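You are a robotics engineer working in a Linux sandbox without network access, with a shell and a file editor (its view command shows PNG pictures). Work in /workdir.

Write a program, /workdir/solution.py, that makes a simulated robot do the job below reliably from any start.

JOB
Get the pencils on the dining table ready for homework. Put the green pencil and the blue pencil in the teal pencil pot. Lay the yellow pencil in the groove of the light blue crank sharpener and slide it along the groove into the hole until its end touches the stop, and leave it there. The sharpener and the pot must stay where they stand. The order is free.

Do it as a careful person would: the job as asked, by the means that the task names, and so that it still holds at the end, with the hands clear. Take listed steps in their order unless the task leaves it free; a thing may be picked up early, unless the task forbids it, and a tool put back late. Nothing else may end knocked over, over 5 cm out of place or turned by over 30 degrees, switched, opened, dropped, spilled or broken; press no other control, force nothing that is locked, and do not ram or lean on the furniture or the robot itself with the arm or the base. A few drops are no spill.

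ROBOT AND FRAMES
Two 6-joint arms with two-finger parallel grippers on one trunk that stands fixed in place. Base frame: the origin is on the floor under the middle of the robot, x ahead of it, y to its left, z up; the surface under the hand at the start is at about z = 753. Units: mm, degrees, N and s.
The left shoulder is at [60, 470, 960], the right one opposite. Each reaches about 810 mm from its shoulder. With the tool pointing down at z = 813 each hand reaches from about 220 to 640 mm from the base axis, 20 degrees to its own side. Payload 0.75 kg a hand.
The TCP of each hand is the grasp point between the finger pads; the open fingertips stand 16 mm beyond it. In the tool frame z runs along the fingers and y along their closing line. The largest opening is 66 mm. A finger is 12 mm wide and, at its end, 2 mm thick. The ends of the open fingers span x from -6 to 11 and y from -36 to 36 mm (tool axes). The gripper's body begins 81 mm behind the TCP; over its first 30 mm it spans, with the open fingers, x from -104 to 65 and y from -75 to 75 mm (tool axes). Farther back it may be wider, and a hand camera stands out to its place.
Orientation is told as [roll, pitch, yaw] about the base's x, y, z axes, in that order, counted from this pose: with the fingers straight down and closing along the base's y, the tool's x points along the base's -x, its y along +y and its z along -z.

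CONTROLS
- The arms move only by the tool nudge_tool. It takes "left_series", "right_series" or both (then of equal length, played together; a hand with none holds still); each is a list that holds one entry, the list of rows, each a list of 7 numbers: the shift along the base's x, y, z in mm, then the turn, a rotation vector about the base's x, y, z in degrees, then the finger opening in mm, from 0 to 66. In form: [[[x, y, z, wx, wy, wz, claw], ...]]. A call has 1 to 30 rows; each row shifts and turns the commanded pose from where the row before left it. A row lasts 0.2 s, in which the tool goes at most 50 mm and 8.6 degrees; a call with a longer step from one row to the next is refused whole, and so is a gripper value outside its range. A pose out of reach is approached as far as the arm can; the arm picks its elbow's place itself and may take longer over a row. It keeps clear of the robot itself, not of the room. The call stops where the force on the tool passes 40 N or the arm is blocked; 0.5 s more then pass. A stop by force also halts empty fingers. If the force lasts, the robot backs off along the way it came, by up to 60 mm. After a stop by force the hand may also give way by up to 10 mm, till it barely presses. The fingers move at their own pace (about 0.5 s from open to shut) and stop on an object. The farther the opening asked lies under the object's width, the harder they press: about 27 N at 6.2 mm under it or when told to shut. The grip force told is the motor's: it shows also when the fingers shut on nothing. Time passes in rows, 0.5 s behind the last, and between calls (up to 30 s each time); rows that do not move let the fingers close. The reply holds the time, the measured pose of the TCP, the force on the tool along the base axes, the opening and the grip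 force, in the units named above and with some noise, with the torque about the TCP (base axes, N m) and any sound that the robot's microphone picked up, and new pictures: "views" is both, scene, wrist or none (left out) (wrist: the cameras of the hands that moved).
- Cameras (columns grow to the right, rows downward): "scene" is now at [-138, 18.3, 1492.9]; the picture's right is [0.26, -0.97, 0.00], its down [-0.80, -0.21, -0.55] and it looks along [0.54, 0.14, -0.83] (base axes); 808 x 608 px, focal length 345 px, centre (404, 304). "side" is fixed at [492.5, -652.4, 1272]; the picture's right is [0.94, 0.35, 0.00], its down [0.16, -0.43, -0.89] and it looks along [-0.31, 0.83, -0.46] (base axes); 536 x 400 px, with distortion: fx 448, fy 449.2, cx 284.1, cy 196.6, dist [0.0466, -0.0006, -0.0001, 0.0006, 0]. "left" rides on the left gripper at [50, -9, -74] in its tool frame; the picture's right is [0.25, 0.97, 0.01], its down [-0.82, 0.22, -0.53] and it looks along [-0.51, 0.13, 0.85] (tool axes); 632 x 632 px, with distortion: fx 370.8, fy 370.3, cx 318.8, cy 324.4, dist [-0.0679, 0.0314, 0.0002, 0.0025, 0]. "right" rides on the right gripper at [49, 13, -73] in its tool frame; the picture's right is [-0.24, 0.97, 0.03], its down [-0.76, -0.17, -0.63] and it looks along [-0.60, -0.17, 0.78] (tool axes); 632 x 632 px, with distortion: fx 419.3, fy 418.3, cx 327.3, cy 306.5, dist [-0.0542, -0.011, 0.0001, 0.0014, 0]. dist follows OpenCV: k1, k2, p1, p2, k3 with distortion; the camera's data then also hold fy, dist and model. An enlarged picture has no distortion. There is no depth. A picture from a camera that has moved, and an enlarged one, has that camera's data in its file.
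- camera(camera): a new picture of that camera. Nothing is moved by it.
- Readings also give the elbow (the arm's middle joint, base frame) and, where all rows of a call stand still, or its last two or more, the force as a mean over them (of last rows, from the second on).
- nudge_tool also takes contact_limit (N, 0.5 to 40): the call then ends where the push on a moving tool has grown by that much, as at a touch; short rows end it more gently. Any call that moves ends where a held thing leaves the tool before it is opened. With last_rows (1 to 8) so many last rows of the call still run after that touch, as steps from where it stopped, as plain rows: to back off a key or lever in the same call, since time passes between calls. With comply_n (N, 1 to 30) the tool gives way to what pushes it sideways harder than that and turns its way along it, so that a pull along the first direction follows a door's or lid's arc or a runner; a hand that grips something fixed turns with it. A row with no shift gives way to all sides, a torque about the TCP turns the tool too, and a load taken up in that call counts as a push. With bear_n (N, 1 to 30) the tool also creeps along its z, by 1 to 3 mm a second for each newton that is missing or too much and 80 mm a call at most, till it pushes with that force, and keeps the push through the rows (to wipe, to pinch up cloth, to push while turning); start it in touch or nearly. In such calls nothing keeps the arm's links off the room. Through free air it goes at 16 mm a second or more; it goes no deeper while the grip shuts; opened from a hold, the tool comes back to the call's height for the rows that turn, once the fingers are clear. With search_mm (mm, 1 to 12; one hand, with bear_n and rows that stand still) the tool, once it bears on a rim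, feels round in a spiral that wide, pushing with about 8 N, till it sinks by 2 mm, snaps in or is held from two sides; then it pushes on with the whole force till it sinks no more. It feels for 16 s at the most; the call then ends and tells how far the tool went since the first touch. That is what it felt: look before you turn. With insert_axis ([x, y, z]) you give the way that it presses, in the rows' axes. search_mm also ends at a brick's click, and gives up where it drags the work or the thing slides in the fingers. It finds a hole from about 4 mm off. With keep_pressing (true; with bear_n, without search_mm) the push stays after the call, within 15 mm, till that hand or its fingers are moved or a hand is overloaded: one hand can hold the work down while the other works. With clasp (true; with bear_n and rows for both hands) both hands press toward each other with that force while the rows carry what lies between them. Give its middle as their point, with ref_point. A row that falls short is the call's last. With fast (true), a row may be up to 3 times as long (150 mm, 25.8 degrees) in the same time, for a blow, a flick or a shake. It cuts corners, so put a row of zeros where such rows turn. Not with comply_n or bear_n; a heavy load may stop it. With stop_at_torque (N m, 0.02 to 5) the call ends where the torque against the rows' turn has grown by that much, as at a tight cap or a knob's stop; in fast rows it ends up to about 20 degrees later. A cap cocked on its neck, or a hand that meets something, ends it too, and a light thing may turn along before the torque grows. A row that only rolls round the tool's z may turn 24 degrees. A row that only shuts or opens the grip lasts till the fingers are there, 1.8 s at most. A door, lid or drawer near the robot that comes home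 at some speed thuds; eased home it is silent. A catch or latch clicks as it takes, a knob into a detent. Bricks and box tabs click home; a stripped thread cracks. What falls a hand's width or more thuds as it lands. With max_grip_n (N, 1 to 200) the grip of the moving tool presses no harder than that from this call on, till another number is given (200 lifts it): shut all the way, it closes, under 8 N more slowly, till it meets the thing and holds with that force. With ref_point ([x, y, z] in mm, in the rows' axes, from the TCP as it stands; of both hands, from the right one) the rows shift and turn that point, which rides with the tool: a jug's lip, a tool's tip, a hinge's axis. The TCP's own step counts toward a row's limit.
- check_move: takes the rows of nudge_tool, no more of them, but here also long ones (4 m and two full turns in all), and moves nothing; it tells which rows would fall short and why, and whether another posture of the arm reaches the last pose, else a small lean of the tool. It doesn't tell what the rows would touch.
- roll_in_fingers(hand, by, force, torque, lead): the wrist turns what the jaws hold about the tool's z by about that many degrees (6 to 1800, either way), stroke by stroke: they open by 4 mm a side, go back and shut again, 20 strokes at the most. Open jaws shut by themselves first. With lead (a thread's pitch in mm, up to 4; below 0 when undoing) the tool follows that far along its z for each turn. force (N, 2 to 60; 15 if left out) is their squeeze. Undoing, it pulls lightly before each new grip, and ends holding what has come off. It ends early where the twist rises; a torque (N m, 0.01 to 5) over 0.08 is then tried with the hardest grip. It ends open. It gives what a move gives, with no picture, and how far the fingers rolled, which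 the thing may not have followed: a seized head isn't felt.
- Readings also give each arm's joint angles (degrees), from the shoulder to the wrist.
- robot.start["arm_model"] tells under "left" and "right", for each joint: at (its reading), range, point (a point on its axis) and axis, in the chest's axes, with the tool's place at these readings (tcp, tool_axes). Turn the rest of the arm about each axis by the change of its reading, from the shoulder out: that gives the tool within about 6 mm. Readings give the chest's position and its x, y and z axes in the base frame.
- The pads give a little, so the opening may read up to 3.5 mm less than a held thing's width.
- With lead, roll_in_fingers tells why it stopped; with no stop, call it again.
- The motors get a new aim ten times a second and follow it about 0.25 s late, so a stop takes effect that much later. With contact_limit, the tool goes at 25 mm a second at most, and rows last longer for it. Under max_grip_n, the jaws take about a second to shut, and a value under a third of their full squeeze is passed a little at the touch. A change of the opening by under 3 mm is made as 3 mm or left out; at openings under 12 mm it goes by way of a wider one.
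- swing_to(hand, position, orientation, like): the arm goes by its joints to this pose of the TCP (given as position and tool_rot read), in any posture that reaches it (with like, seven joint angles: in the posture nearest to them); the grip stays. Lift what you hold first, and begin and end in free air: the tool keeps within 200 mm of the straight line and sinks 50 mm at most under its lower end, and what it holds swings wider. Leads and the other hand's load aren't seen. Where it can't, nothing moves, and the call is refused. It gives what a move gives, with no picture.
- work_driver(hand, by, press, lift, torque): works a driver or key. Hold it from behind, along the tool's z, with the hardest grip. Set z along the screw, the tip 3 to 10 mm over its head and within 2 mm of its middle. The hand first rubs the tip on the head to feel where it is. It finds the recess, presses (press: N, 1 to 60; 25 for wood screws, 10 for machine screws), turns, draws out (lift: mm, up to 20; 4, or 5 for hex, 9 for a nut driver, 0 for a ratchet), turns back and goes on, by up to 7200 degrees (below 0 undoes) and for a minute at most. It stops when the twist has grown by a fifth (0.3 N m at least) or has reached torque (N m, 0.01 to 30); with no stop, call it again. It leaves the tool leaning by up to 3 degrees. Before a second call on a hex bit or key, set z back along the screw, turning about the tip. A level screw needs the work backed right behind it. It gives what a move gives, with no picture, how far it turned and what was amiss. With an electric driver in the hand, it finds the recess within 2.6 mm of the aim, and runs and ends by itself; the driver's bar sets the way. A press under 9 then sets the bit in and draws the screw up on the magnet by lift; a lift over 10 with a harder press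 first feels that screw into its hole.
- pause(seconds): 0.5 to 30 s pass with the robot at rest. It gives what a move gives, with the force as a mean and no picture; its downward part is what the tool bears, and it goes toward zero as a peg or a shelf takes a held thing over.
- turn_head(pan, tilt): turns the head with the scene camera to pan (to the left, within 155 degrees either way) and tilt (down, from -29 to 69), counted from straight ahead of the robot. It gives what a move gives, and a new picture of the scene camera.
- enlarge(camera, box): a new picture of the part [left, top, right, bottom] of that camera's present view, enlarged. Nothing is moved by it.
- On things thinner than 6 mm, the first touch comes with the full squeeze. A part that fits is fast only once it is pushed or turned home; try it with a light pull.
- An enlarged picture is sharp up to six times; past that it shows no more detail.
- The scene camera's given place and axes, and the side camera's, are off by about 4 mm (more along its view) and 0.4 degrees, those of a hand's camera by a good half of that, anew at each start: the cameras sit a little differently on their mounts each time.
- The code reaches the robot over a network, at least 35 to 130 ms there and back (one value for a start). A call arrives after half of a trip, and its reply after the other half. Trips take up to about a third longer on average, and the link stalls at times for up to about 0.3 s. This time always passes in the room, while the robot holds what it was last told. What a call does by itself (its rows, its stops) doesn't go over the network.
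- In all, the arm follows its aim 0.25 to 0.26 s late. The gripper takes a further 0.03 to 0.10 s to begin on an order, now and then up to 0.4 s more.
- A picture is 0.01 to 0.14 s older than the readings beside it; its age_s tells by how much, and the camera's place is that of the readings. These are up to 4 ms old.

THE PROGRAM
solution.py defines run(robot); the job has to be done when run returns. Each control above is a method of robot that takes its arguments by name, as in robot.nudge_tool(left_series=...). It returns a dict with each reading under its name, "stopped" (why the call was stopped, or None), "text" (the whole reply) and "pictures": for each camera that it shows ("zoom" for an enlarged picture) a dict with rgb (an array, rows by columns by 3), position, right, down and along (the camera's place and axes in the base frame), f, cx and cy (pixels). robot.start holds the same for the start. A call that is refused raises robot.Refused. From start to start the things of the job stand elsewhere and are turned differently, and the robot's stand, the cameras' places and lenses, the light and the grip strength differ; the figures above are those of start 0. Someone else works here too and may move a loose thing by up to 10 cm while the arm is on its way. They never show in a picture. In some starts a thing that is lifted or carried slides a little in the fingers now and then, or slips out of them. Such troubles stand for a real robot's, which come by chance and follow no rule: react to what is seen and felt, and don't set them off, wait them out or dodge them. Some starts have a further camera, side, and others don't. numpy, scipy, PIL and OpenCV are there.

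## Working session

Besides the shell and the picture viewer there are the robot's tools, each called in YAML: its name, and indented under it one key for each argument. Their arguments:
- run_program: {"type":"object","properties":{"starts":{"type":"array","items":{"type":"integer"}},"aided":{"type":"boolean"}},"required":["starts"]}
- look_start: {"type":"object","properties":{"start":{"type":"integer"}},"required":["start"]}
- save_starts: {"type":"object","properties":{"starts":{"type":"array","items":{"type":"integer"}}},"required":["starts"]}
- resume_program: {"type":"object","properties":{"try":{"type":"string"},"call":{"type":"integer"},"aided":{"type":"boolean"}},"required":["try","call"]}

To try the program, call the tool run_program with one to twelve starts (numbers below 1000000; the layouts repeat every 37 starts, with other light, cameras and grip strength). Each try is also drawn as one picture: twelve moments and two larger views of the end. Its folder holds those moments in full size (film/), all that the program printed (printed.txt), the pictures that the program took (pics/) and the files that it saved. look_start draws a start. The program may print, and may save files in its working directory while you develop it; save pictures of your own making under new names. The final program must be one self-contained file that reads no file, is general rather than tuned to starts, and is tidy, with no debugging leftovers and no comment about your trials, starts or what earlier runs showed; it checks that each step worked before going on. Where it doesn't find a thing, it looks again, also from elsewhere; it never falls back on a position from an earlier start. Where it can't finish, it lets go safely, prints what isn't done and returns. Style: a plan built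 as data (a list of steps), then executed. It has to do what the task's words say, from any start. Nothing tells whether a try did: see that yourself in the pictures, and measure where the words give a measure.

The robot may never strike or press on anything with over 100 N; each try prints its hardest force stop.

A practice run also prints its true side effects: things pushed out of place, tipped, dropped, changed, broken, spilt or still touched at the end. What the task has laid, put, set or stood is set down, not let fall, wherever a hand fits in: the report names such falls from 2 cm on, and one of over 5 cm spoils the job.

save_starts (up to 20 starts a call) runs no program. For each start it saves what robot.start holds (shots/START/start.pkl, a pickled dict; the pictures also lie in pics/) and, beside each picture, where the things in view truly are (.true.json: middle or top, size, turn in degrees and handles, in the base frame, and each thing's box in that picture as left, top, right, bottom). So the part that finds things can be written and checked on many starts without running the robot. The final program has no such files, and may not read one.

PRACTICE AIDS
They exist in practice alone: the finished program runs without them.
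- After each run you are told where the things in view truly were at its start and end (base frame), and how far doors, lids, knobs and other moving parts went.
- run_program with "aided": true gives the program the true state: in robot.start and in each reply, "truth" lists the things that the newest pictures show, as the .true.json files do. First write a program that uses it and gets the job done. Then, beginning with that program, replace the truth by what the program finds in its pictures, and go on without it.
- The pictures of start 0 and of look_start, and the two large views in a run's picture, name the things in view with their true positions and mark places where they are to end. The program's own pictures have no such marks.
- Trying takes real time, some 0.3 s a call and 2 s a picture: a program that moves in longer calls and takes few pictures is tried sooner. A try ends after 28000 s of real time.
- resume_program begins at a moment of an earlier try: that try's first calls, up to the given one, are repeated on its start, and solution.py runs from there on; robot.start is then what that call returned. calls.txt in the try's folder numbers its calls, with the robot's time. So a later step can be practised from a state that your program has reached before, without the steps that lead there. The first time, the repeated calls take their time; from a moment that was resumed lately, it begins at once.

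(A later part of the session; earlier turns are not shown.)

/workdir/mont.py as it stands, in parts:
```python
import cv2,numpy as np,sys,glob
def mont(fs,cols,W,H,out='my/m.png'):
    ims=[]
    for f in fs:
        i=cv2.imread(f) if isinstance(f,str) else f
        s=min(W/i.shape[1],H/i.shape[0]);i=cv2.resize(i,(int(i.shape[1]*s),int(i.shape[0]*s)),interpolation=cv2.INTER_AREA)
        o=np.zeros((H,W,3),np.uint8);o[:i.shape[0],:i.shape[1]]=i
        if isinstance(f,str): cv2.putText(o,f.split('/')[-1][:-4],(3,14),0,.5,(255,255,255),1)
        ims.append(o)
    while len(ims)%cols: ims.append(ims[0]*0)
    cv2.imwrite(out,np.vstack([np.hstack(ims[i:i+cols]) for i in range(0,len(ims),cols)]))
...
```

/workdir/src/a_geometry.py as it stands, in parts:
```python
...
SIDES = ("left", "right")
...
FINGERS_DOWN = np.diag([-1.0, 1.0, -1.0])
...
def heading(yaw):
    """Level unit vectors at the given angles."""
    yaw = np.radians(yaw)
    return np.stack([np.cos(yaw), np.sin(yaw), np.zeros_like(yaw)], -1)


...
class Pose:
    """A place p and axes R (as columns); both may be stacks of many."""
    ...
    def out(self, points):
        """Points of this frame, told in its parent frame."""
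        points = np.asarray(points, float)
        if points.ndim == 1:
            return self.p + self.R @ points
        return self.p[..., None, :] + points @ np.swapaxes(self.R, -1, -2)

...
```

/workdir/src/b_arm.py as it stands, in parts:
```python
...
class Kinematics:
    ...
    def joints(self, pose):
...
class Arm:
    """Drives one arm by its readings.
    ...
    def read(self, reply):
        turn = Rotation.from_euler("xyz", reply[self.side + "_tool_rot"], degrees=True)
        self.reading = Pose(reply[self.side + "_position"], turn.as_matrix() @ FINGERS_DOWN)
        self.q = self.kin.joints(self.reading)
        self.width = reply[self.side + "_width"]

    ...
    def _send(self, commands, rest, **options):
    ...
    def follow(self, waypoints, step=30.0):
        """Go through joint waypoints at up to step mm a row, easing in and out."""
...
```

run_program:
  starts: [1,2,3]
  aided: true

```text
start 1: the program ran to its end; ended at 128 s after 59 calls; force stops 0; side effects: none; picture: runs/005_start1/film.png
truly, at the start (base frame, mm): coloured pencil middle [430.0, -181.0, 744.0], turned -90.0 degrees; pencil pot middle [499.0, -79.0, 788.0], turned -85.0 degrees; coloured pencil middle [383.0, -141.0, 744.0], turned -67.0 degrees; pencil middle [469.0, -16.0, 744.0], turned 168.0 degrees; sharpener bore top [466.0, 137.0, 790.0], turned -101.0 degrees; crank pencil sharpener middle [487.0, 133.0, 790.0], turned -101.0 degrees; sharpener crank middle [591.0, 114.0, 781.0], turned to -0.0 degrees (shut 0.0, open 360.0)
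truly, at the end (base frame, mm): coloured pencil middle [430.0, -181.0, 744.0], turned -90.0 degrees; pencil pot middle [499.0, -79.0, 788.0], turned -85.0 degrees; coloured pencil middle [383.0, -141.0, 744.0], turned -67.0 degrees; pencil middle [469.0, -16.0, 744.0], turned 168.0 degrees; sharpener bore top [466.0, 137.0, 790.0], turned -101.0 degrees; crank pencil sharpener middle [487.0, 133.0, 790.0], turned -101.0 degrees; sharpener crank middle [591.0, 114.0, 781.0], turned to -0.0 degrees (shut 0.0, open 360.0)
truly, parts that move: sharpener crank turns from 0 (shut) to 360 (open) degrees: -0 at the start, -0 to -0 on the way, -0 at the end
[52.8 21.3 68.2  0.1 91.2 52.7] [52.8, 21.2, 0.0, 68.3, 0.0, 91.1, 52.6]
[40.6  7.8 87.6 -0.  85.5 40.6] [40.7, 7.8, 0.0, 87.6, 0.0, 85.5, 40.6]
400 930 bend 88 [-7.8  1.  -3.4] [-0.1  0.8 -3.5] [ 0.1 -1.2 -1.4] F 19
400 900 bend 91 [-0.3  0.   5.1] [-0.   0.2  0.5] [ 0.1 -0.1 -1. ] F 16
400 888 bend 92 [0.5 0.  0.6] [-0.4  0.1 -0.8] [-0.4  0.2 -0.8] F 9
480 930 bend 66 [ 1.9 -0.3 -1.1] [-0.  -1.8  1.1] [-0.5  0.6 -1.4] F 7
480 900 bend 69 [ 0.6 -0.8  2. ] [-0.   0.5 -3.2] [-0.8  1.7 -2.6] F 8
480 888 bend 70 [ 0.6 -0.4  4.6] [ 0.3 -0.7 -0.3] [-1.3  1.6 -0.2] F 18
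540 930 bend 43 [ 0.3 -0.6 -2.5] [-0.4 -1.2 -7.5] [-0.3  0.2  0.5] F 30
540 900 bend 46 [0.1 1.  4. ] [-0.6  0.2  0.9] [-0.4 -0.  -1.8] F 6
540 888 bend 47 [-0.1 -0.   1.7] [ 0.5 -0.9 -1.5] [ 0.2 -0.5  2.4] F 8
570 930 bend 22 [ 1.6 -0.7  3.6] [-0.3  0.6 -5.4] [-0.4  0.6  1. ] F 28
570 900 bend 29 [-0.4  0.9 -1.9] [-0.2  0.4 -0.2] [-0.2  0.4 -0.2] F 23
570 888 bend 31 [ 0.2 -0.2  1.8] [-0.3  0.1  2.7] [-0.1 -0.1  2.5] F 29
585 930 bend 16 [-4.5  5.1  0.1] [-7.9  6.8  0.6] [-5.7  7.7 -0.7] F 32
585 900 bend 16 [-0.9  1.2 -0.6] [-0.9  1.1  0.6] [-0.9  0.3 -1.7] F 13
585 888 bend 17 [-0.8  0.   1.6] [-0.5 -0.4 -0.6] [1.  0.3 0.7] F 11
595 930 bend 16 [-11.6  14.6 -11.5] [-12.6  14.6   3.8] [-12.   13.6  -0.6] F 19
595 900 bend 16 [-8.5  9.4  7.4] [-7.5  8.7 -0.6] [-7.   8.2 -0.5] F 11
595 888 bend 16 [-5.2  6.7  1.7] [-4.6  5.9  0.8] [-4.8  7.2 -3.3] F 9
[ 1.9 17.   4.3  2.7  2.3  2.5]

start 2: the program ran to its end; ended at 126 s after 59 calls; force stops 0; side effects: none; picture: runs/005_start2/film.png
truly, at the start (base frame, mm): coloured pencil middle [387.0, -180.0, 754.0], turned -174.0 degrees; pencil pot middle [433.0, -21.0, 798.0], turned 35.0 degrees; coloured pencil middle [289.0, -10.0, 754.0], turned 82.0 degrees; pencil middle [302.0, 125.0, 754.0], turned -8.0 degrees; sharpener bore top [439.0, 143.0, 800.0], turned -73.0 degrees; crank pencil sharpener middle [459.0, 150.0, 800.0], turned -73.0 degrees; sharpener crank middle [560.0, 181.0, 790.0], turned to -0.0 degrees (shut 0.0, open 360.0)
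truly, at the end (base frame, mm): coloured pencil middle [387.0, -180.0, 754.0], turned -174.0 degrees; pencil pot middle [433.0, -21.0, 798.0], turned 35.0 degrees; coloured pencil middle [289.0, -10.0, 754.0], turned 82.0 degrees; pencil middle [302.0, 125.0, 754.0], turned -8.0 degrees; sharpener bore top [439.0, 143.0, 800.0], turned -73.0 degrees; crank pencil sharpener middle [459.0, 150.0, 800.0], turned -73.0 degrees; sharpener crank middle [560.0, 181.0, 790.0], turned to -0.0 degrees (shut 0.0, open 360.0)
truly, parts that move: sharpener crank turns from 0 (shut) to 360 (open) degrees: -0 at the start, -0 to -0 on the way, -0 at the end
[41.1  9.6 83.3 -0.  87.9 41. ] [41.1, 9.5, 0.0, 83.4, 0.0, 87.8, 41.0]
[53.  22.  65.2 -0.2 93.5 53. ] [53.0, 22.2, 0.0, 65.0, -0.1, 93.6, 53.0]
400 930 bend 88 [-6.3  4.7 -2.9] [ 0.3 -0.7 -1.1] [ 0.1 -0.8 -3.2] F 17
400 900 bend 92 [ 1.  -0.5  6.4] [ 0.1  0.2 -0.7] [-0.7  0.6 -2.6] F 12
400 888 bend 93 [-0.7  0.1  0.8] [-0.4  1.5 -0.6] [-1.4  1.1 -2.1] F 10
480 930 bend 65 [ 0.6  0.3 -3.5] [-0.4 -1.1  0.3] [ 0.1 -0.3 -0.3] F 18
480 900 bend 69 [ 0.4  0.3 -0.3] [ 0.1 -0.1  0.2] [ 0.1 -0.1 -0.1] F 18
480 888 bend 70 [ 0.1 -0.1  1.9] [-0.   0.2  0.1] [ 0.5 -0.2 -1.8] F 18
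540 930 bend 42 [-0.4  1.  -4.9] [  0.1  -1.  -11.3] [ 1.  -0.4  0.9] F 28
540 900 bend 46 [-0.9  1.2  6.7] [ 0.2 -0.5  1.6] [-0.5  0.6 -2.3] F 25
540 888 bend 47 [-0.5 -0.6 -0.1] [-0.5  0.5 -5.5] [0.7 0.1 0.4] F 8
570 930 bend 20 [-0.4 -2.4  5.7] [2.4 1.1 0.4] [-0.3 -0.1  3.4] F 8
570 900 bend 28 [ -1.3   1.8 -10.3] [-1.   1.1 -2.3] [ 0.5 -1.1  3.5] F 6
570 888 bend 30 [-0.2  0.1 -0.4] [-0.2  0.8 -1.6] [-0.1 -1.2  5.7] F 27
585 930 bend 16 [-3.4  7.7  3. ] [-8.4  6.9 -0.8] [-6.6  7.   0.7] F 31
585 900 bend 16 [-0.5  0.7  2.6] [-1.4  1.6 -1.6] [-1.7 -0.2 -1. ] F 30
585 888 bend 17 [ 0.5 -0.3  0.5] [ 0.7 -0.5  5.4] [ 0.5  0.1 -2. ] F 2
595 930 bend 17 [-12.5  15.2 -10.8] [-11.8  14.    4.1] [-12.8  15.2  -1.1] F 18
595 900 bend 16 [-7.   8.5  6.3] [-6.7  8.7 -0.8] [-7.5  8.9  2.7] F 6
595 888 bend 16 [-5.8  7.1 -0.2] [-5.7  7.3 -0.1] [-4.5  6.7 -2. ] F 30
[ 1.6 18.3  5.4  1.9  1.   1.9]

start 3: the program ran to its end; ended at 127 s after 59 calls; force stops 0; side effects: none; picture: runs/005_start3/film.png
truly, at the start (base frame, mm): coloured pencil middle [407.0, -142.0, 758.0], turned -99.0 degrees; pencil pot middle [357.0, 55.0, 802.0], turned -144.0 degrees; coloured pencil middle [332.0, -21.0, 758.0], turned -160.0 degrees; pencil middle [290.0, 195.0, 758.0], turned -90.0 degrees; sharpener bore top [404.0, 198.0, 804.0], turned -89.0 degrees; crank pencil sharpener middle [426.0, 199.0, 804.0], turned -89.0 degrees; sharpener crank middle [531.0, 202.0, 795.0], turned to -0.0 degrees (shut 0.0, open 360.0)
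truly, at the end (base frame, mm): coloured pencil middle [407.0, -142.0, 758.0], turned -99.0 degrees; pencil pot middle [357.0, 55.0, 802.0], turned -144.0 degrees; coloured pencil middle [332.0, -21.0, 758.0], turned -160.0 degrees; pencil middle [290.0, 195.0, 758.0], turned -90.0 degrees; sharpener bore top [404.0, 198.0, 804.0], turned -89.0 degrees; crank pencil sharpener middle [426.0, 199.0, 804.0], turned -89.0 degrees; sharpener crank middle [531.0, 202.0, 795.0], turned to -0.0 degrees (shut 0.0, open 360.0)
truly, parts that move: sharpener crank turns from 0 (shut) to 360 (open) degrees: -0 at the start, -0 to -0 on the way, -0 at the end
[28.8  3.5 90.4  0.2 86.8 28.8] [28.8, 3.5, 0.0, 90.4, 0.1, 86.8, 28.7]
[53.3 23.7 61.8 -0.  95.3 53.2] [53.3, 23.7, 0.0, 61.7, 0.0, 95.3, 53.2]
400 930 bend 88 [-4.6  3.9 -6.5] [-0.9  0.3 -4.3] [ 0.7 -0.6  1.4] F 8
400 900 bend 91 [ 0.9 -1.2  4.6] [ 0.2 -0.6 -0.2] [-0.6  0.5 -1.8] F 16
400 888 bend 92 [-0.8 -2.1  1.2] [-1.7 -0.8 -0.3] [-0.6  0.  -1.3] F 15
480 930 bend 66 [ 4.6  1.2 -2.7] [-2.7 -0.7  0.2] [ 1.2  0.7 -0.2] F 17
480 900 bend 69 [-0.3 -0.9  1.7] [-1.  -1.2 -0.1] [ 0.3  1.6 -3.8] F 11
480 888 bend 70 [0.6 0.5 2.2] [ 0.9 -0.5  0.1] [-0.1  0.6 -1. ] F 2
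540 930 bend 42 [-2.1  1.  -4. ] [-1.2 -2.7 -5.1] [ 1.2 -0.   0.7] F 27
540 900 bend 46 [1.1 1.3 5.9] [1.3 0.2 2.9] [-0.3 -0.2  0.1] F 26
540 888 bend 47 [-1.3  0.7 -1. ] [ 1.1 -2.4  3.9] [ 0.9 -1.  -0.3] F 26
570 930 bend 23 [ 1.  -1.7 -2. ] [2.9 0.9 1.2] [-1.   1.9 -6.2] F 39
570 900 bend 30 [-1.8 -1.3  1.5] [-0.6 -0.7  0.5] [ 1.   0.2 -3.8] F 8
570 888 bend 32 [0.8 1.1 5.9] [1.5 0.4 3.8] [-1.3  0.6 -4.3] F 15
585 930 bend 16 [-5.5  7.7  1.6] [-7.1  5.5  1.1] [-5.1  6.6  1.1] F 3
585 900 bend 16 [-0.2  0.5 -1.9] [-0.8  1.3 -5. ] [-0.7  1.4  0.5] F 24
585 888 bend 16 [-0.2 -1.5  7.1] [-0.2  0.6 -5.7] [ 0.5 -0.2  3.9] F 28
595 930 bend 16 [-12.2  14.4  -6.3] [-12.2  14.4   4.5] [-12.4  14.9   2.7] F 22
595 900 bend 16 [-7.1  7.9  1.2] [-7.4  8.3 -3.9] [-7.3  9.6  0.2] F 38
595 888 bend 16 [-5.   6.5  6.1] [-6.7  7.5 -7.2] [-6.2  6.5  4.9] F 34
[ 1.7 19.1  4.4  1.5  1.   2. ]
```

```bash
cd /workdir; cat src/a_geometry.py src/b_arm.py > solution.py; cat >> solution.py <<'E'
import pickle
def run(robot):
    A={s:Arm(robot,s) for s in SIDES}
    for s,a in A.items():
        a.follow([a.kin.joints(Pose([250,450*(1 if s=='left' else -1),1060],FINGERS_DOWN))])
    a=A['left'];log=[]
    xy=a.kin.shoulder+490*heading(-45)
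    a.follow([a.kin.joints(Pose([xy[0],xy[1],920],FINGERS_DOWN))])
    def st(d,n,rest,tag):
        a._send([a.command+d*(k+1)/n for k in range(n)],rest);log.append((tag,a.command.copy(),a.q.copy()))
    D=np.array([.3,1,-.5,.5,.5,.5])
    for i in range(3): st(D*0,0,3,'still')
    for sg in(-1,1):
        for i in range(22): st(D*.2*sg,1,2,'small')
        for i in range(3): st(D*0,0,3,'still')
    for n in(1,8):
        for sg in(-1,1):
            st(D*2*sg,n,2,'jump')
            for i in range(2): st(D*0,0,3,'still')
            for i in range(4): st(D*.8*sg,n,2,'jump');st(D*0,0,3,'still');st(D*0.01*sg,1,2,'tiny')
    for sg in(-1,1):
        for i in range(4): st(D*1.5*sg,4,0,'jump');st(D*0,0,1,'still');st(D*0,0,10,'still')
    pickle.dump(log,open('log.pkl','wb'))
E
```

```text
(no output)
```

run_program:
  starts: [3]
  aided: true

```text
start 3: the program ran to its end; ended at 195 s after 140 calls; force stops 0; side effects: none; picture: runs/006_start3/film.png
truly, at the start (base frame, mm): coloured pencil middle [407.0, -142.0, 758.0], turned -99.0 degrees; pencil pot middle [357.0, 55.0, 802.0], turned -144.0 degrees; coloured pencil middle [332.0, -21.0, 758.0], turned -160.0 degrees; pencil middle [290.0, 195.0, 758.0], turned -90.0 degrees; sharpener bore top [404.0, 198.0, 804.0], turned -89.0 degrees; crank pencil sharpener middle [426.0, 199.0, 804.0], turned -89.0 degrees; sharpener crank middle [531.0, 202.0, 795.0], turned to -0.0 degrees (shut 0.0, open 360.0)
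truly, at the end (base frame, mm): coloured pencil middle [407.0, -142.0, 758.0], turned -99.0 degrees; pencil pot middle [357.0, 55.0, 802.0], turned -144.0 degrees; coloured pencil middle [332.0, -21.0, 758.0], turned -160.0 degrees; pencil middle [290.0, 195.0, 758.0], turned -90.0 degrees; sharpener bore top [404.0, 198.0, 804.0], turned -89.0 degrees; crank pencil sharpener middle [426.0, 199.0, 804.0], turned -89.0 degrees; sharpener crank middle [531.0, 202.0, 795.0], turned to -0.0 degrees (shut 0.0, open 360.0)
truly, parts that move: sharpener crank turns from 0 (shut) to 360 (open) degrees: -0 at the start, -0 to -0 on the way, -0 at the end
```

```bash
cd /workdir; cat > t7.py <<'E'
import pickle,glob,numpy as np,cv2
log=pickle.load(open(sorted(glob.glob('runs/*/log.pkl'))[-1],'rb'))
C=np.array([l[1] for l in log]);Q=np.array([l[2] for l in log]);W=9
im=np.full((6*190,len(log)*W+60,3),255,np.uint8)
for j in range(6):
    c=C[:,j]-C[0,j];q=Q[:,j]-C[0,j];lo=min(c.min(),q.min());hi=max(c.max(),q.max())
    Y=lambda v:int(j*190+180-(v-lo)/(hi-lo)*170)
    for g in np.arange(np.ceil(lo*2)/2,hi,.5): cv2.line(im,(40,Y(g)),(im.shape[1],Y(g)),(220,220,220));cv2.putText(im,'%.1f'%g,(0,Y(g)),0,.35,(0,0,0))
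    for i in range(len(c)):
        cv2.circle(im,(50+i*W,Y(c[i])),2,(0,0,0),-1);cv2.circle(im,(50+i*W,Y(q[i])),3,{'still':(255,0,0),'tiny':(0,180,0)}.get(log[i][0],(0,0,255)),-1)
cv2.imwrite('my/m.png',im)
E
python3 t7.py
```

```text
(no output)
```

View /workdir/my/m.png

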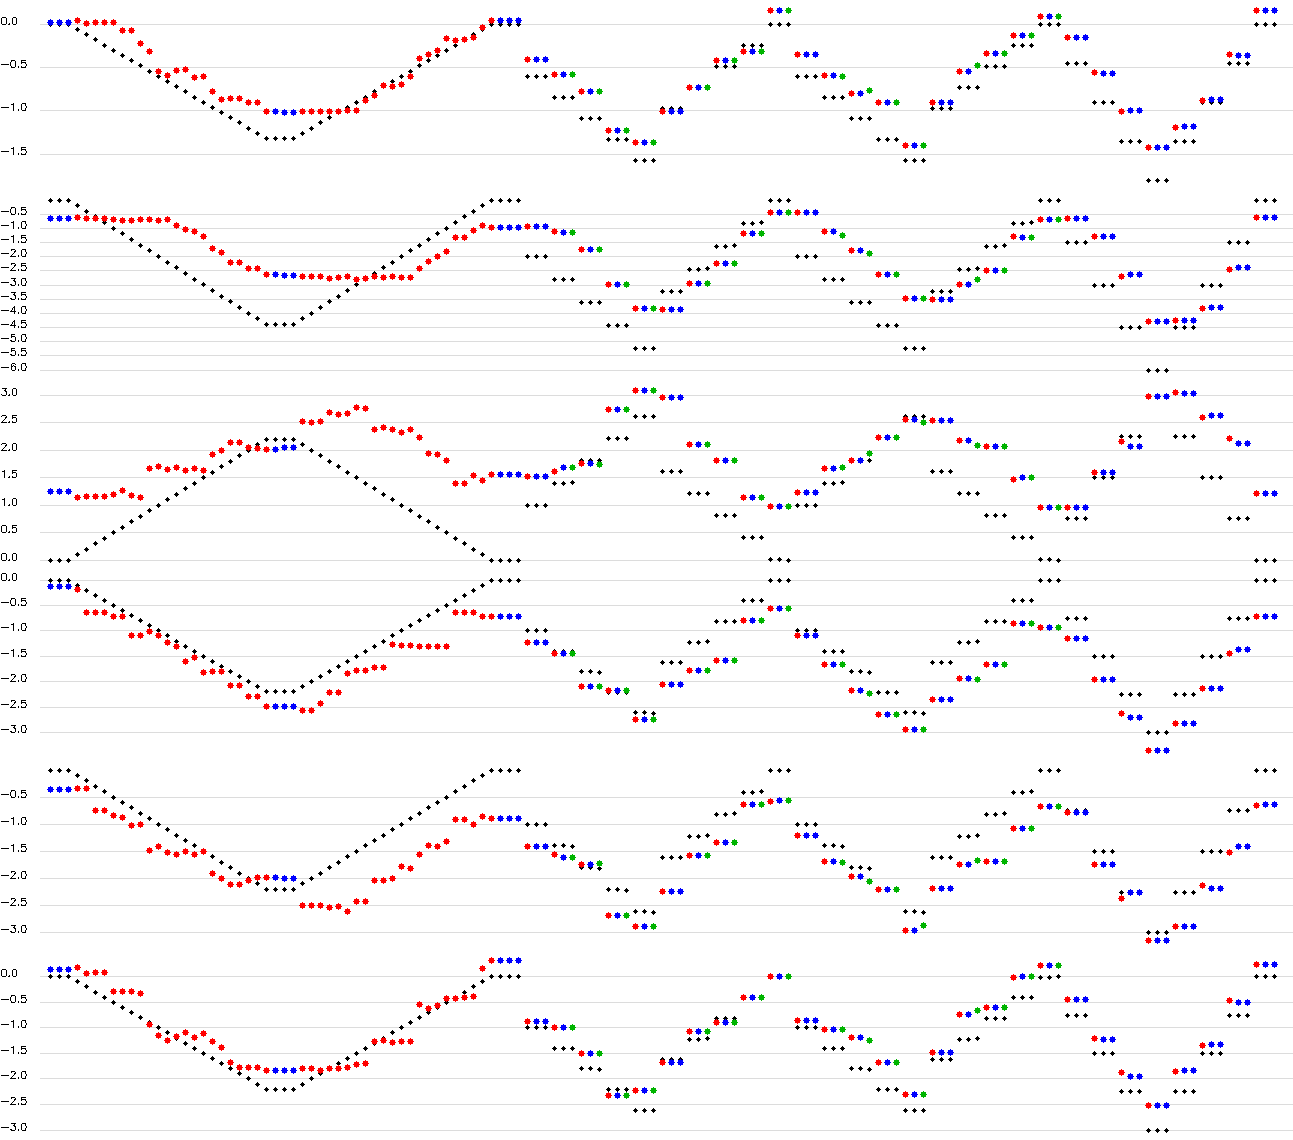

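```bash
cd /workdir; cat src/a_geometry.py src/b_arm.py > solution.py; cat >> solution.py <<'E'
import pickle
def run(robot):
    A={s:Arm(robot,s) for s in SIDES}
    for s,a in A.items():
        a.follow([a.kin.joints(Pose([250,450*(1 if s=='left' else -1),1060],FINGERS_DOWN))])
    a=A['left'];log=[]
    xy=a.kin.shoulder+490*heading(-45)
    a.follow([a.kin.joints(Pose([xy[0],xy[1],950],FINGERS_DOWN))])
    def st(d,tag):
        r=robot.nudge_tool(left_series=[[d+[66]]+[[0]*6+[66]]*3]);a.read(r);log.append((tag,d,a.q.copy(),r))
    for i in range(30): st([.2,.2,0,0,0,0],'t')
    st([0,0,-20,0,0,0],'')
    for i in range(30): st([0,0,-.3,0,0,0],'z')
    for i in range(30): st([0,0,0,0,0,.1],'yaw')
    for i in range(30): st([0,0,0,.07,.07,0],'pitch')
    pickle.dump(log,open('log.pkl','wb'))
E
cat > t7.py <<'E'
import pickle,glob,numpy as np,cv2
np.set_printoptions(precision=1,suppress=True,linewidth=250)
log=pickle.load(open(sorted(glob.glob('runs/*/log.pkl'))[-1],'rb'))
M=np.array([[.707,-.707,0],[.707,.707,0],[0,0,1]])
for tag in('t','z','yaw','pitch'):
    L=[l for l in log if l[0]==tag];P=np.array([l[3]['left_position'] for l in L])@M.T;R=np.array([l[3]['left_tool_rot'] for l in L])@M.T;F=np.array([l[3]['left_mean force'] for l in L])@M.T
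    print(tag)
    for n,v in zip(('rad','tan','z','rrad','rtan','yaw','Frad'),[*(P-P[0]).T*10,*(R-R[0]).T*10,F[:,0]]): print('%5s'%n,' '.join('%d'%round(x) for x in v))
E
```

```text
(no output)
```

run_program:
  starts: [3]
  aided: true

```text
start 3: the program ran to its end; ended at 177 s after 124 calls; force stops 0; side effects: none; picture: runs/007_start3/film.png
truly, at the start (base frame, mm): coloured pencil middle [407.0, -142.0, 758.0], turned -99.0 degrees; pencil pot middle [357.0, 55.0, 802.0], turned -144.0 degrees; coloured pencil middle [332.0, -21.0, 758.0], turned -160.0 degrees; pencil middle [290.0, 195.0, 758.0], turned -90.0 degrees; sharpener bore top [404.0, 198.0, 804.0], turned -89.0 degrees; crank pencil sharpener middle [426.0, 199.0, 804.0], turned -89.0 degrees; sharpener crank middle [531.0, 202.0, 795.0], turned to -0.0 degrees (shut 0.0, open 360.0)
truly, at the end (base frame, mm): coloured pencil middle [407.0, -142.0, 758.0], turned -99.0 degrees; pencil pot middle [357.0, 55.0, 802.0], turned -144.0 degrees; coloured pencil middle [332.0, -21.0, 758.0], turned -160.0 degrees; pencil middle [290.0, 195.0, 758.0], turned -90.0 degrees; sharpener bore top [404.0, 198.0, 804.0], turned -89.0 degrees; crank pencil sharpener middle [426.0, 199.0, 804.0], turned -89.0 degrees; sharpener crank middle [531.0, 202.0, 795.0], turned to -0.0 degrees (shut 0.0, open 360.0)
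truly, parts that move: sharpener crank turns from 0 (shut) to 360 (open) degrees: -0 at the start, -0 to -0 on the way, -0 at the end
```

```bash
cd /workdir; python3 t7.py
```

```text
t
  rad 0 0 0 0 1 1 1 1 3 3 4 4 4 4 4 5 5 5 5 5 5 5 4 4 4 6 6 6 5 5
  tan 0 0 0 0 1 1 1 1 0 0 12 13 18 18 18 25 25 25 30 30 30 30 37 37 42 49 49 54 62 62
    z 0 0 0 0 2 -3 -3 -3 -3 -3 -3 -3 -3 -3 -3 -6 -6 -6 -6 -6 -6 -6 -6 -6 -6 -4 -4 -4 -5 -5
 rrad 0 0 0 0 0 1 1 0 0 0 0 0 0 0 0 0 0 0 0 0 0 0 0 0 0 0 0 0 0 0
 rtan 0 0 0 0 0 1 1 0 0 0 0 0 0 0 0 0 0 0 0 0 0 0 0 0 0 0 0 0 0 0
  yaw 0 0 0 0 0 0 0 0 0 0 0 0 0 0 0 0 0 0 0 0 0 0 0 0 0 0 0 0 0 0
 Frad -16 -16 -15 -20 -20 -18 -18 -18 -8 -14 -17 -11 -12 -15 -19 -13 -19 -19 -12 -18 -19 -19 -12 -12 -12 -9 -19 -9 -8 -8
z
  rad 0 3 -3 1 0 0 0 0 0 0 0 0 -2 3 3 6 6 1 1 0 2 2 2 2 2 4 4 -2 -1 -1
  tan 0 1 1 3 1 1 1 1 3 3 3 3 4 4 4 5 5 5 5 6 6 6 6 6 6 7 7 8 7 8
    z 0 -2 -9 -11 -28 -28 -28 -28 -28 -28 -31 -31 -44 -44 -44 -44 -44 -62 -62 -62 -63 -63 -63 -63 -63 -66 -66 -82 -88 -88
 rrad 0 1 1 1 1 1 1 1 1 1 1 1 1 1 1 1 1 1 1 1 1 1 1 1 1 1 1 1 1 1
 rtan 0 -1 -1 -1 1 1 1 1 1 1 1 1 2 1 1 1 1 1 1 1 1 1 1 1 1 -1 -1 -1 1 1
  yaw 0 0 0 0 0 0 0 0 0 0 0 0 0 0 0 0 0 1 1 1 1 1 1 1 1 1 1 1 1 1
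 Frad 6 5 6 5 -5 -5 -5 -5 3 3 0 0 -5 4 5 2 2 5 2 2 5 6 6 6 5 5 5 5 -5 2
yaw
  rad 0 -1 -1 -1 -1 -1 -1 -1 -1 -1 -1 -1 -1 -1 -1 -1 -1 -1 -1 -1 -1 -1 -1 -1 -1 -1 -1 -1 -1 -1
  tan 0 8 8 8 8 8 8 8 8 8 8 8 8 8 8 8 8 8 8 8 8 8 8 8 8 8 9 9 9 9
    z 0 -13 -13 -13 -13 -13 -13 -13 -13 -13 -13 -13 -13 -13 -13 -13 -13 -13 -13 -13 -13 -13 -13 -13 -13 -13 -13 -14 -14 -14
 rrad 0 2 2 2 2 2 2 2 2 2 2 2 2 2 2 2 2 2 2 2 2 2 2 2 2 2 2 2 2 2
 rtan 0 2 2 2 2 2 2 2 2 2 2 2 2 2 2 2 2 2 2 2 2 2 2 2 2 2 2 2 2 2
  yaw 0 -1 -1 -1 -1 1 1 2 3 7 7 7 7 9 9 9 10 10 11 14 17 17 17 17 19 19 19 21 21 23
 Frad 0 -5 -4 -4 -4 6 -4 -4 -9 -10 -9 -9 -9 -9 -9 -3 -2 -2 -9 -5 2 2 0 5 6 6 -2 -2 6 6
pitch
  rad 0 0 -15 -15 -15 -15 -16 -16 -16 -11 -12 -11 -12 -12 -7 -7 -7 -13 -13 -21 -21 -23 -22 -31 -17 -17 -18 -18 -18 -26
  tan 0 0 5 5 5 5 -5 -5 -4 -5 -5 -4 -5 -5 0 0 0 -1 -1 -3 -3 -3 -4 -3 -1 -1 -1 -1 -1 -1
    z 0 0 -4 -4 -4 -4 -13 -13 -13 -12 -11 -11 -10 -10 -17 -17 -17 -18 -18 -21 -21 -22 -22 -22 -21 -21 -20 -20 -20 -18
 rrad 0 0 2 2 2 2 0 0 0 0 0 0 0 0 1 1 1 0 0 1 1 1 1 1 1 1 1 1 1 1
 rtan 0 0 4 4 4 4 10 10 10 10 13 13 16 16 18 18 18 20 20 22 22 25 25 28 28 28 30 30 30 32
  yaw 0 0 5 5 5 5 5 5 5 5 5 5 5 5 5 5 5 5 5 5 5 5 5 5 5 5 5 5 5 5
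 Frad 6 6 -17 -18 -18 -18 -22 -21 -21 -21 -21 -21 -21 -21 -19 -12 -12 -17 -16 -21 -21 -22 -22 -22 -22 -22 -22 -22 -13 -22
```

```bash
cd /workdir; cat src/a_geometry.py src/b_arm.py > solution.py; cat >> solution.py <<'E'
np.set_printoptions(precision=2,suppress=True,linewidth=200)
def run(robot):
    A={s:Arm(robot,s) for s in SIDES};out=open('o.txt','w')
    def wig(a):
        D=np.array([.5,1,-.8,.5,.7,.5]);L=[]
        for sg in(-1,1):
            l=[]
            for d in(4,.7,.7,.7):
                a._send([a.command+D*d*sg*(k+1)/3 for k in range(3)],1);l.append(a.command-a.q)
            L.append(np.array(l))
        print(a.side,L[1].mean(0)-L[0].mean(0),(L[1].mean(0)+L[0].mean(0))/2,L[1].std(0)[:3],file=out)
    for s,a in A.items():
        sg=1 if s=='left' else -1
        a.follow([a.kin.joints(Pose([280,450*sg,1060],FINGERS_DOWN))])
    wig(A['left'])
    for s,a in A.items():
        sg=1 if s=='left' else -1
        a.follow([a.kin.joints(Pose([400,90*sg,960],FINGERS_DOWN))]);wig(a)
        if s=='left':
            for k in (0,3):
                F=[]
                for i in range(12):
                    d=[0]*6+[66];d[k]=.01*(-1)**i
                    r=robot.nudge_tool(left_series=[[d]+[[0]*6+[66]]*3]);F.append('%d/%.1f'%(r['left_mean force'][0],r['left_position'][2]-960))
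                print(*F,file=out)
            a.follow([a.kin.joints(Pose([280,450*sg,1060],FINGERS_DOWN))])
    out.close()
E
```

```text
(no output)
```

run_program:
  starts: [4,5,6,7]
  aided: true

```text
start 4: the program ran to its end; ended at 89 s after 53 calls; force stops 0; side effects: none; picture: runs/008_start4/film.png
truly, at the start (base frame, mm): coloured pencil middle [355.0, -188.0, 749.0], turned -151.0 degrees; pencil pot middle [434.0, -81.0, 793.0], turned -105.0 degrees; coloured pencil middle [298.0, 37.0, 749.0], turned 93.0 degrees; pencil middle [352.0, 6.0, 749.0], turned 88.0 degrees; sharpener bore top [413.0, 123.0, 796.0], turned -87.0 degrees; crank pencil sharpener middle [434.0, 124.0, 796.0], turned -87.0 degrees; sharpener crank middle [540.0, 130.0, 786.0], turned to -0.0 degrees (shut 0.0, open 360.0)
truly, at the end (base frame, mm): coloured pencil middle [355.0, -188.0, 749.0], turned -151.0 degrees; pencil pot middle [434.0, -81.0, 793.0], turned -105.0 degrees; coloured pencil middle [298.0, 37.0, 749.0], turned 93.0 degrees; pencil middle [352.0, 6.0, 749.0], turned 88.0 degrees; sharpener bore top [413.0, 123.0, 796.0], turned -87.0 degrees; crank pencil sharpener middle [434.0, 124.0, 796.0], turned -87.0 degrees; sharpener crank middle [540.0, 130.0, 786.0], turned to -0.0 degrees (shut 0.0, open 360.0)
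truly, parts that move: sharpener crank turns from 0 (shut) to 360 (open) degrees: -0 at the start, -0 to -0 on the way, -0 at the end

start 5: the program ran to its end; ended at 85 s after 53 calls; force stops 0; side effects: none; picture: runs/008_start5/film.png
truly, at the start (base frame, mm): coloured pencil middle [442.0, -235.0, 758.0], turned -104.0 degrees; pencil pot middle [533.0, -146.0, 802.0], turned -90.0 degrees; coloured pencil middle [339.0, -213.0, 758.0], turned 90.0 degrees; pencil middle [400.0, 10.0, 758.0], turned -115.0 degrees; sharpener bore top [525.0, 42.0, 804.0], turned -106.0 degrees; crank pencil sharpener middle [546.0, 36.0, 804.0], turned -106.0 degrees
truly, at the end (base frame, mm): coloured pencil middle [442.0, -235.0, 758.0], turned -104.0 degrees; pencil pot middle [533.0, -146.0, 802.0], turned -90.0 degrees; coloured pencil middle [339.0, -213.0, 758.0], turned 90.0 degrees; pencil middle [400.0, 10.0, 758.0], turned -115.0 degrees; sharpener bore top [525.0, 42.0, 804.0], turned -106.0 degrees; crank pencil sharpener middle [546.0, 36.0, 804.0], turned -106.0 degrees; sharpener crank middle [648.0, 7.0, 795.0], turned to -0.0 degrees (shut 0.0, open 360.0)
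truly, parts that move: sharpener crank turns from 0 (shut) to 360 (open) degrees: -0 at the start, -0 to -0 on the way, -0 at the end

start 6: the program ran to its end; ended at 86 s after 53 calls; force stops 0; side effects: none; picture: runs/008_start6/film.png
truly, at the start (base frame, mm): coloured pencil middle [435.0, -163.0, 745.0], turned -120.0 degrees; pencil pot middle [484.0, -38.0, 789.0], turned 121.0 degrees; coloured pencil middle [356.0, 8.0, 745.0], turned -27.0 degrees; pencil middle [425.0, 92.0, 745.0], turned -2.0 degrees; sharpener bore top [457.0, 190.0, 792.0], turned -102.0 degrees; crank pencil sharpener middle [478.0, 185.0, 792.0], turned -102.0 degrees; sharpener crank middle [582.0, 164.0, 782.0], turned to -0.0 degrees (shut 0.0, open 360.0)
truly, at the end (base frame, mm): coloured pencil middle [435.0, -163.0, 745.0], turned -120.0 degrees; pencil pot middle [484.0, -38.0, 789.0], turned 121.0 degrees; coloured pencil middle [356.0, 8.0, 745.0], turned -27.0 degrees; pencil middle [425.0, 92.0, 745.0], turned -2.0 degrees; sharpener bore top [457.0, 190.0, 792.0], turned -102.0 degrees; crank pencil sharpener middle [478.0, 185.0, 792.0], turned -102.0 degrees; sharpener crank middle [582.0, 164.0, 782.0], turned to -0.0 degrees (shut 0.0, open 360.0)
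truly, parts that move: sharpener crank turns from 0 (shut) to 360 (open) degrees: -0 at the start, -0 to -0 on the way, -0 at the end

start 7: the program ran to its end; ended at 88 s after 53 calls; force stops 0; side effects: none; picture: runs/008_start7/film.png
truly, at the start (base frame, mm): coloured pencil middle [451.0, -170.0, 746.0], turned 74.0 degrees; pencil pot middle [542.0, -9.0, 790.0], turned -88.0 degrees; coloured pencil middle [365.0, -102.0, 746.0], turned 115.0 degrees; pencil middle [460.0, 64.0, 746.0], turned 108.0 degrees; sharpener bore top [485.0, 188.0, 792.0], turned -93.0 degrees; crank pencil sharpener middle [506.0, 187.0, 792.0], turned -93.0 degrees; sharpener crank middle [612.0, 182.0, 783.0], turned to -0.0 degrees (shut 0.0, open 360.0)
truly, at the end (base frame, mm): coloured pencil middle [451.0, -170.0, 746.0], turned 74.0 degrees; pencil pot middle [542.0, -9.0, 790.0], turned -88.0 degrees; coloured pencil middle [365.0, -102.0, 746.0], turned 115.0 degrees; pencil middle [460.0, 64.0, 746.0], turned 108.0 degrees; sharpener bore top [485.0, 188.0, 792.0], turned -93.0 degrees; crank pencil sharpener middle [506.0, 187.0, 792.0], turned -93.0 degrees; sharpener crank middle [612.0, 182.0, 783.0], turned to -0.0 degrees (shut 0.0, open 360.0)
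truly, parts that move: sharpener crank turns from 0 (shut) to 360 (open) degrees: -0 at the start, -0 to -0 on the way, -0 at the end
```

```bash
cd /workdir; cat runs/008*/o.txt
```

```text
left [-0.05  1.25 -0.97  0.42  0.29 -0.17] [ 1.    0.12  0.92 -0.96 -1.08  1.16] [0.06 0.1  0.1 ]
left [ 0.24  2.57 -1.38  0.39  0.62  0.23] [ 0.01 -0.19 -0.81 -0.07  0.29 -0.01] [0.06 0.09 0.1 ]
-15/-8.1 -15/-8.1 -15/-8.1 -15/-8.1 -15/-8.1 -15/-8.1 -16/-8.1 -15/-8.1 -15/-8.1 -15/-8.1 -15/-8.1 -15/-8.1
-15/-8.1 -15/-8.1 -15/-8.1 -15/-8.1 -15/-8.1 -15/-8.1 -15/-8.1 -15/-8.1 -15/-8.1 -15/-8.1 -15/-8.1 -10/-8.1
right [ 0.19  2.52 -1.18  0.39  0.64  0.33] [ 0.13 -0.22 -1.   -0.21  0.55  0.2 ] [0.07 0.1  0.21]
left [ 0.    1.63 -1.21  0.46  0.68 -0.19] [ 1.57  0.16  1.23 -1.29 -1.48  1.66] [0.05 0.08 0.07]
left [ 0.29  2.76 -1.37  0.32  0.78  0.24] [ 0.17  0.09 -0.85 -0.36  0.2   0.35] [0.06 0.07 0.1 ]
-14/-6.1 -15/-6.1 -15/-6.1 -15/-6.1 -15/-6.1 -15/-6.1 -15/-6.1 -15/-6.1 -15/-6.1 -15/-6.1 -14/-6.1 -15/-6.1
-15/-6.1 -9/-6.1 -9/-6.1 -7/-6.1 -5/-6.1 -5/-6.1 -5/-6.1 -5/-6.1 -5/-6.1 -5/-6.1 -5/-6.1 -5/-6.1
right [ 0.19  2.59 -1.01  0.44  0.5   0.19] [-0.07 -0.61 -0.73  0.18  0.45 -0.1 ] [0.05 0.05 0.06]
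left [ 0.22  1.23 -1.    0.28  0.62  0.1 ] [ 0.86 -0.05  1.04 -0.93 -0.99  1.09] [0.05 0.04 0.07]
left [ 0.48  2.61 -1.16  0.18  0.52  0.71] [ 0.04 -0.69 -0.21 -0.15  0.16  0.13] [0.12 0.13 0.22]
-9/-7.1 -9/-7.1 -9/-7.1 -9/-7.1 -9/-7.1 -9/-7.1 -9/-7.1 -9/-7.1 -9/-7.1 -9/-7.1 -9/-7.1 -9/-7.1
-8/-7.1 -8/-7.1 -11/-7.1 -11/-7.1 -11/-7.1 -12/-7.1 -6/-7.1 -6/-7.1 -6/-7.1 -6/-7.1 -8/-7.1 -6/-7.1
right [ 0.2   2.48 -0.51  0.59  0.35  0.17] [ 0.07 -0.35 -0.46 -0.22  0.27  0.15] [0.1  0.15 0.3 ]
left [-0.15  0.94 -0.69  0.47  0.19 -0.32] [ 1.12 -0.04  0.92 -1.08 -1.08  1.2 ] [0.11 0.2  0.26]
left [ 0.15  2.1  -0.93  0.45  0.55  0.28] [ 0.07 -0.25 -0.74 -0.22  0.23  0.07] [0.03 0.16 0.19]
-14/-9.5 -14/-9.5 -14/-9.5 -14/-9.5 -14/-9.5 -14/-9.5 -14/-9.5 -14/-9.5 -14/-9.5 -14/-9.5 -14/-9.5 -14/-9.5
-14/-9.5 -8/-9.5 -6/-9.5 -5/-9.5 -1/-9.5 0/-9.5 0/-9.5 0/-9.5 0/-9.5 0/-9.5 -9/-9.5 -10/-9.5
right [ 0.07  2.58 -1.3   0.61  0.55  0.1 ] [-0.02 -0.42 -0.69  0.08  0.38  0.09] [0.04 0.09 0.15]
```

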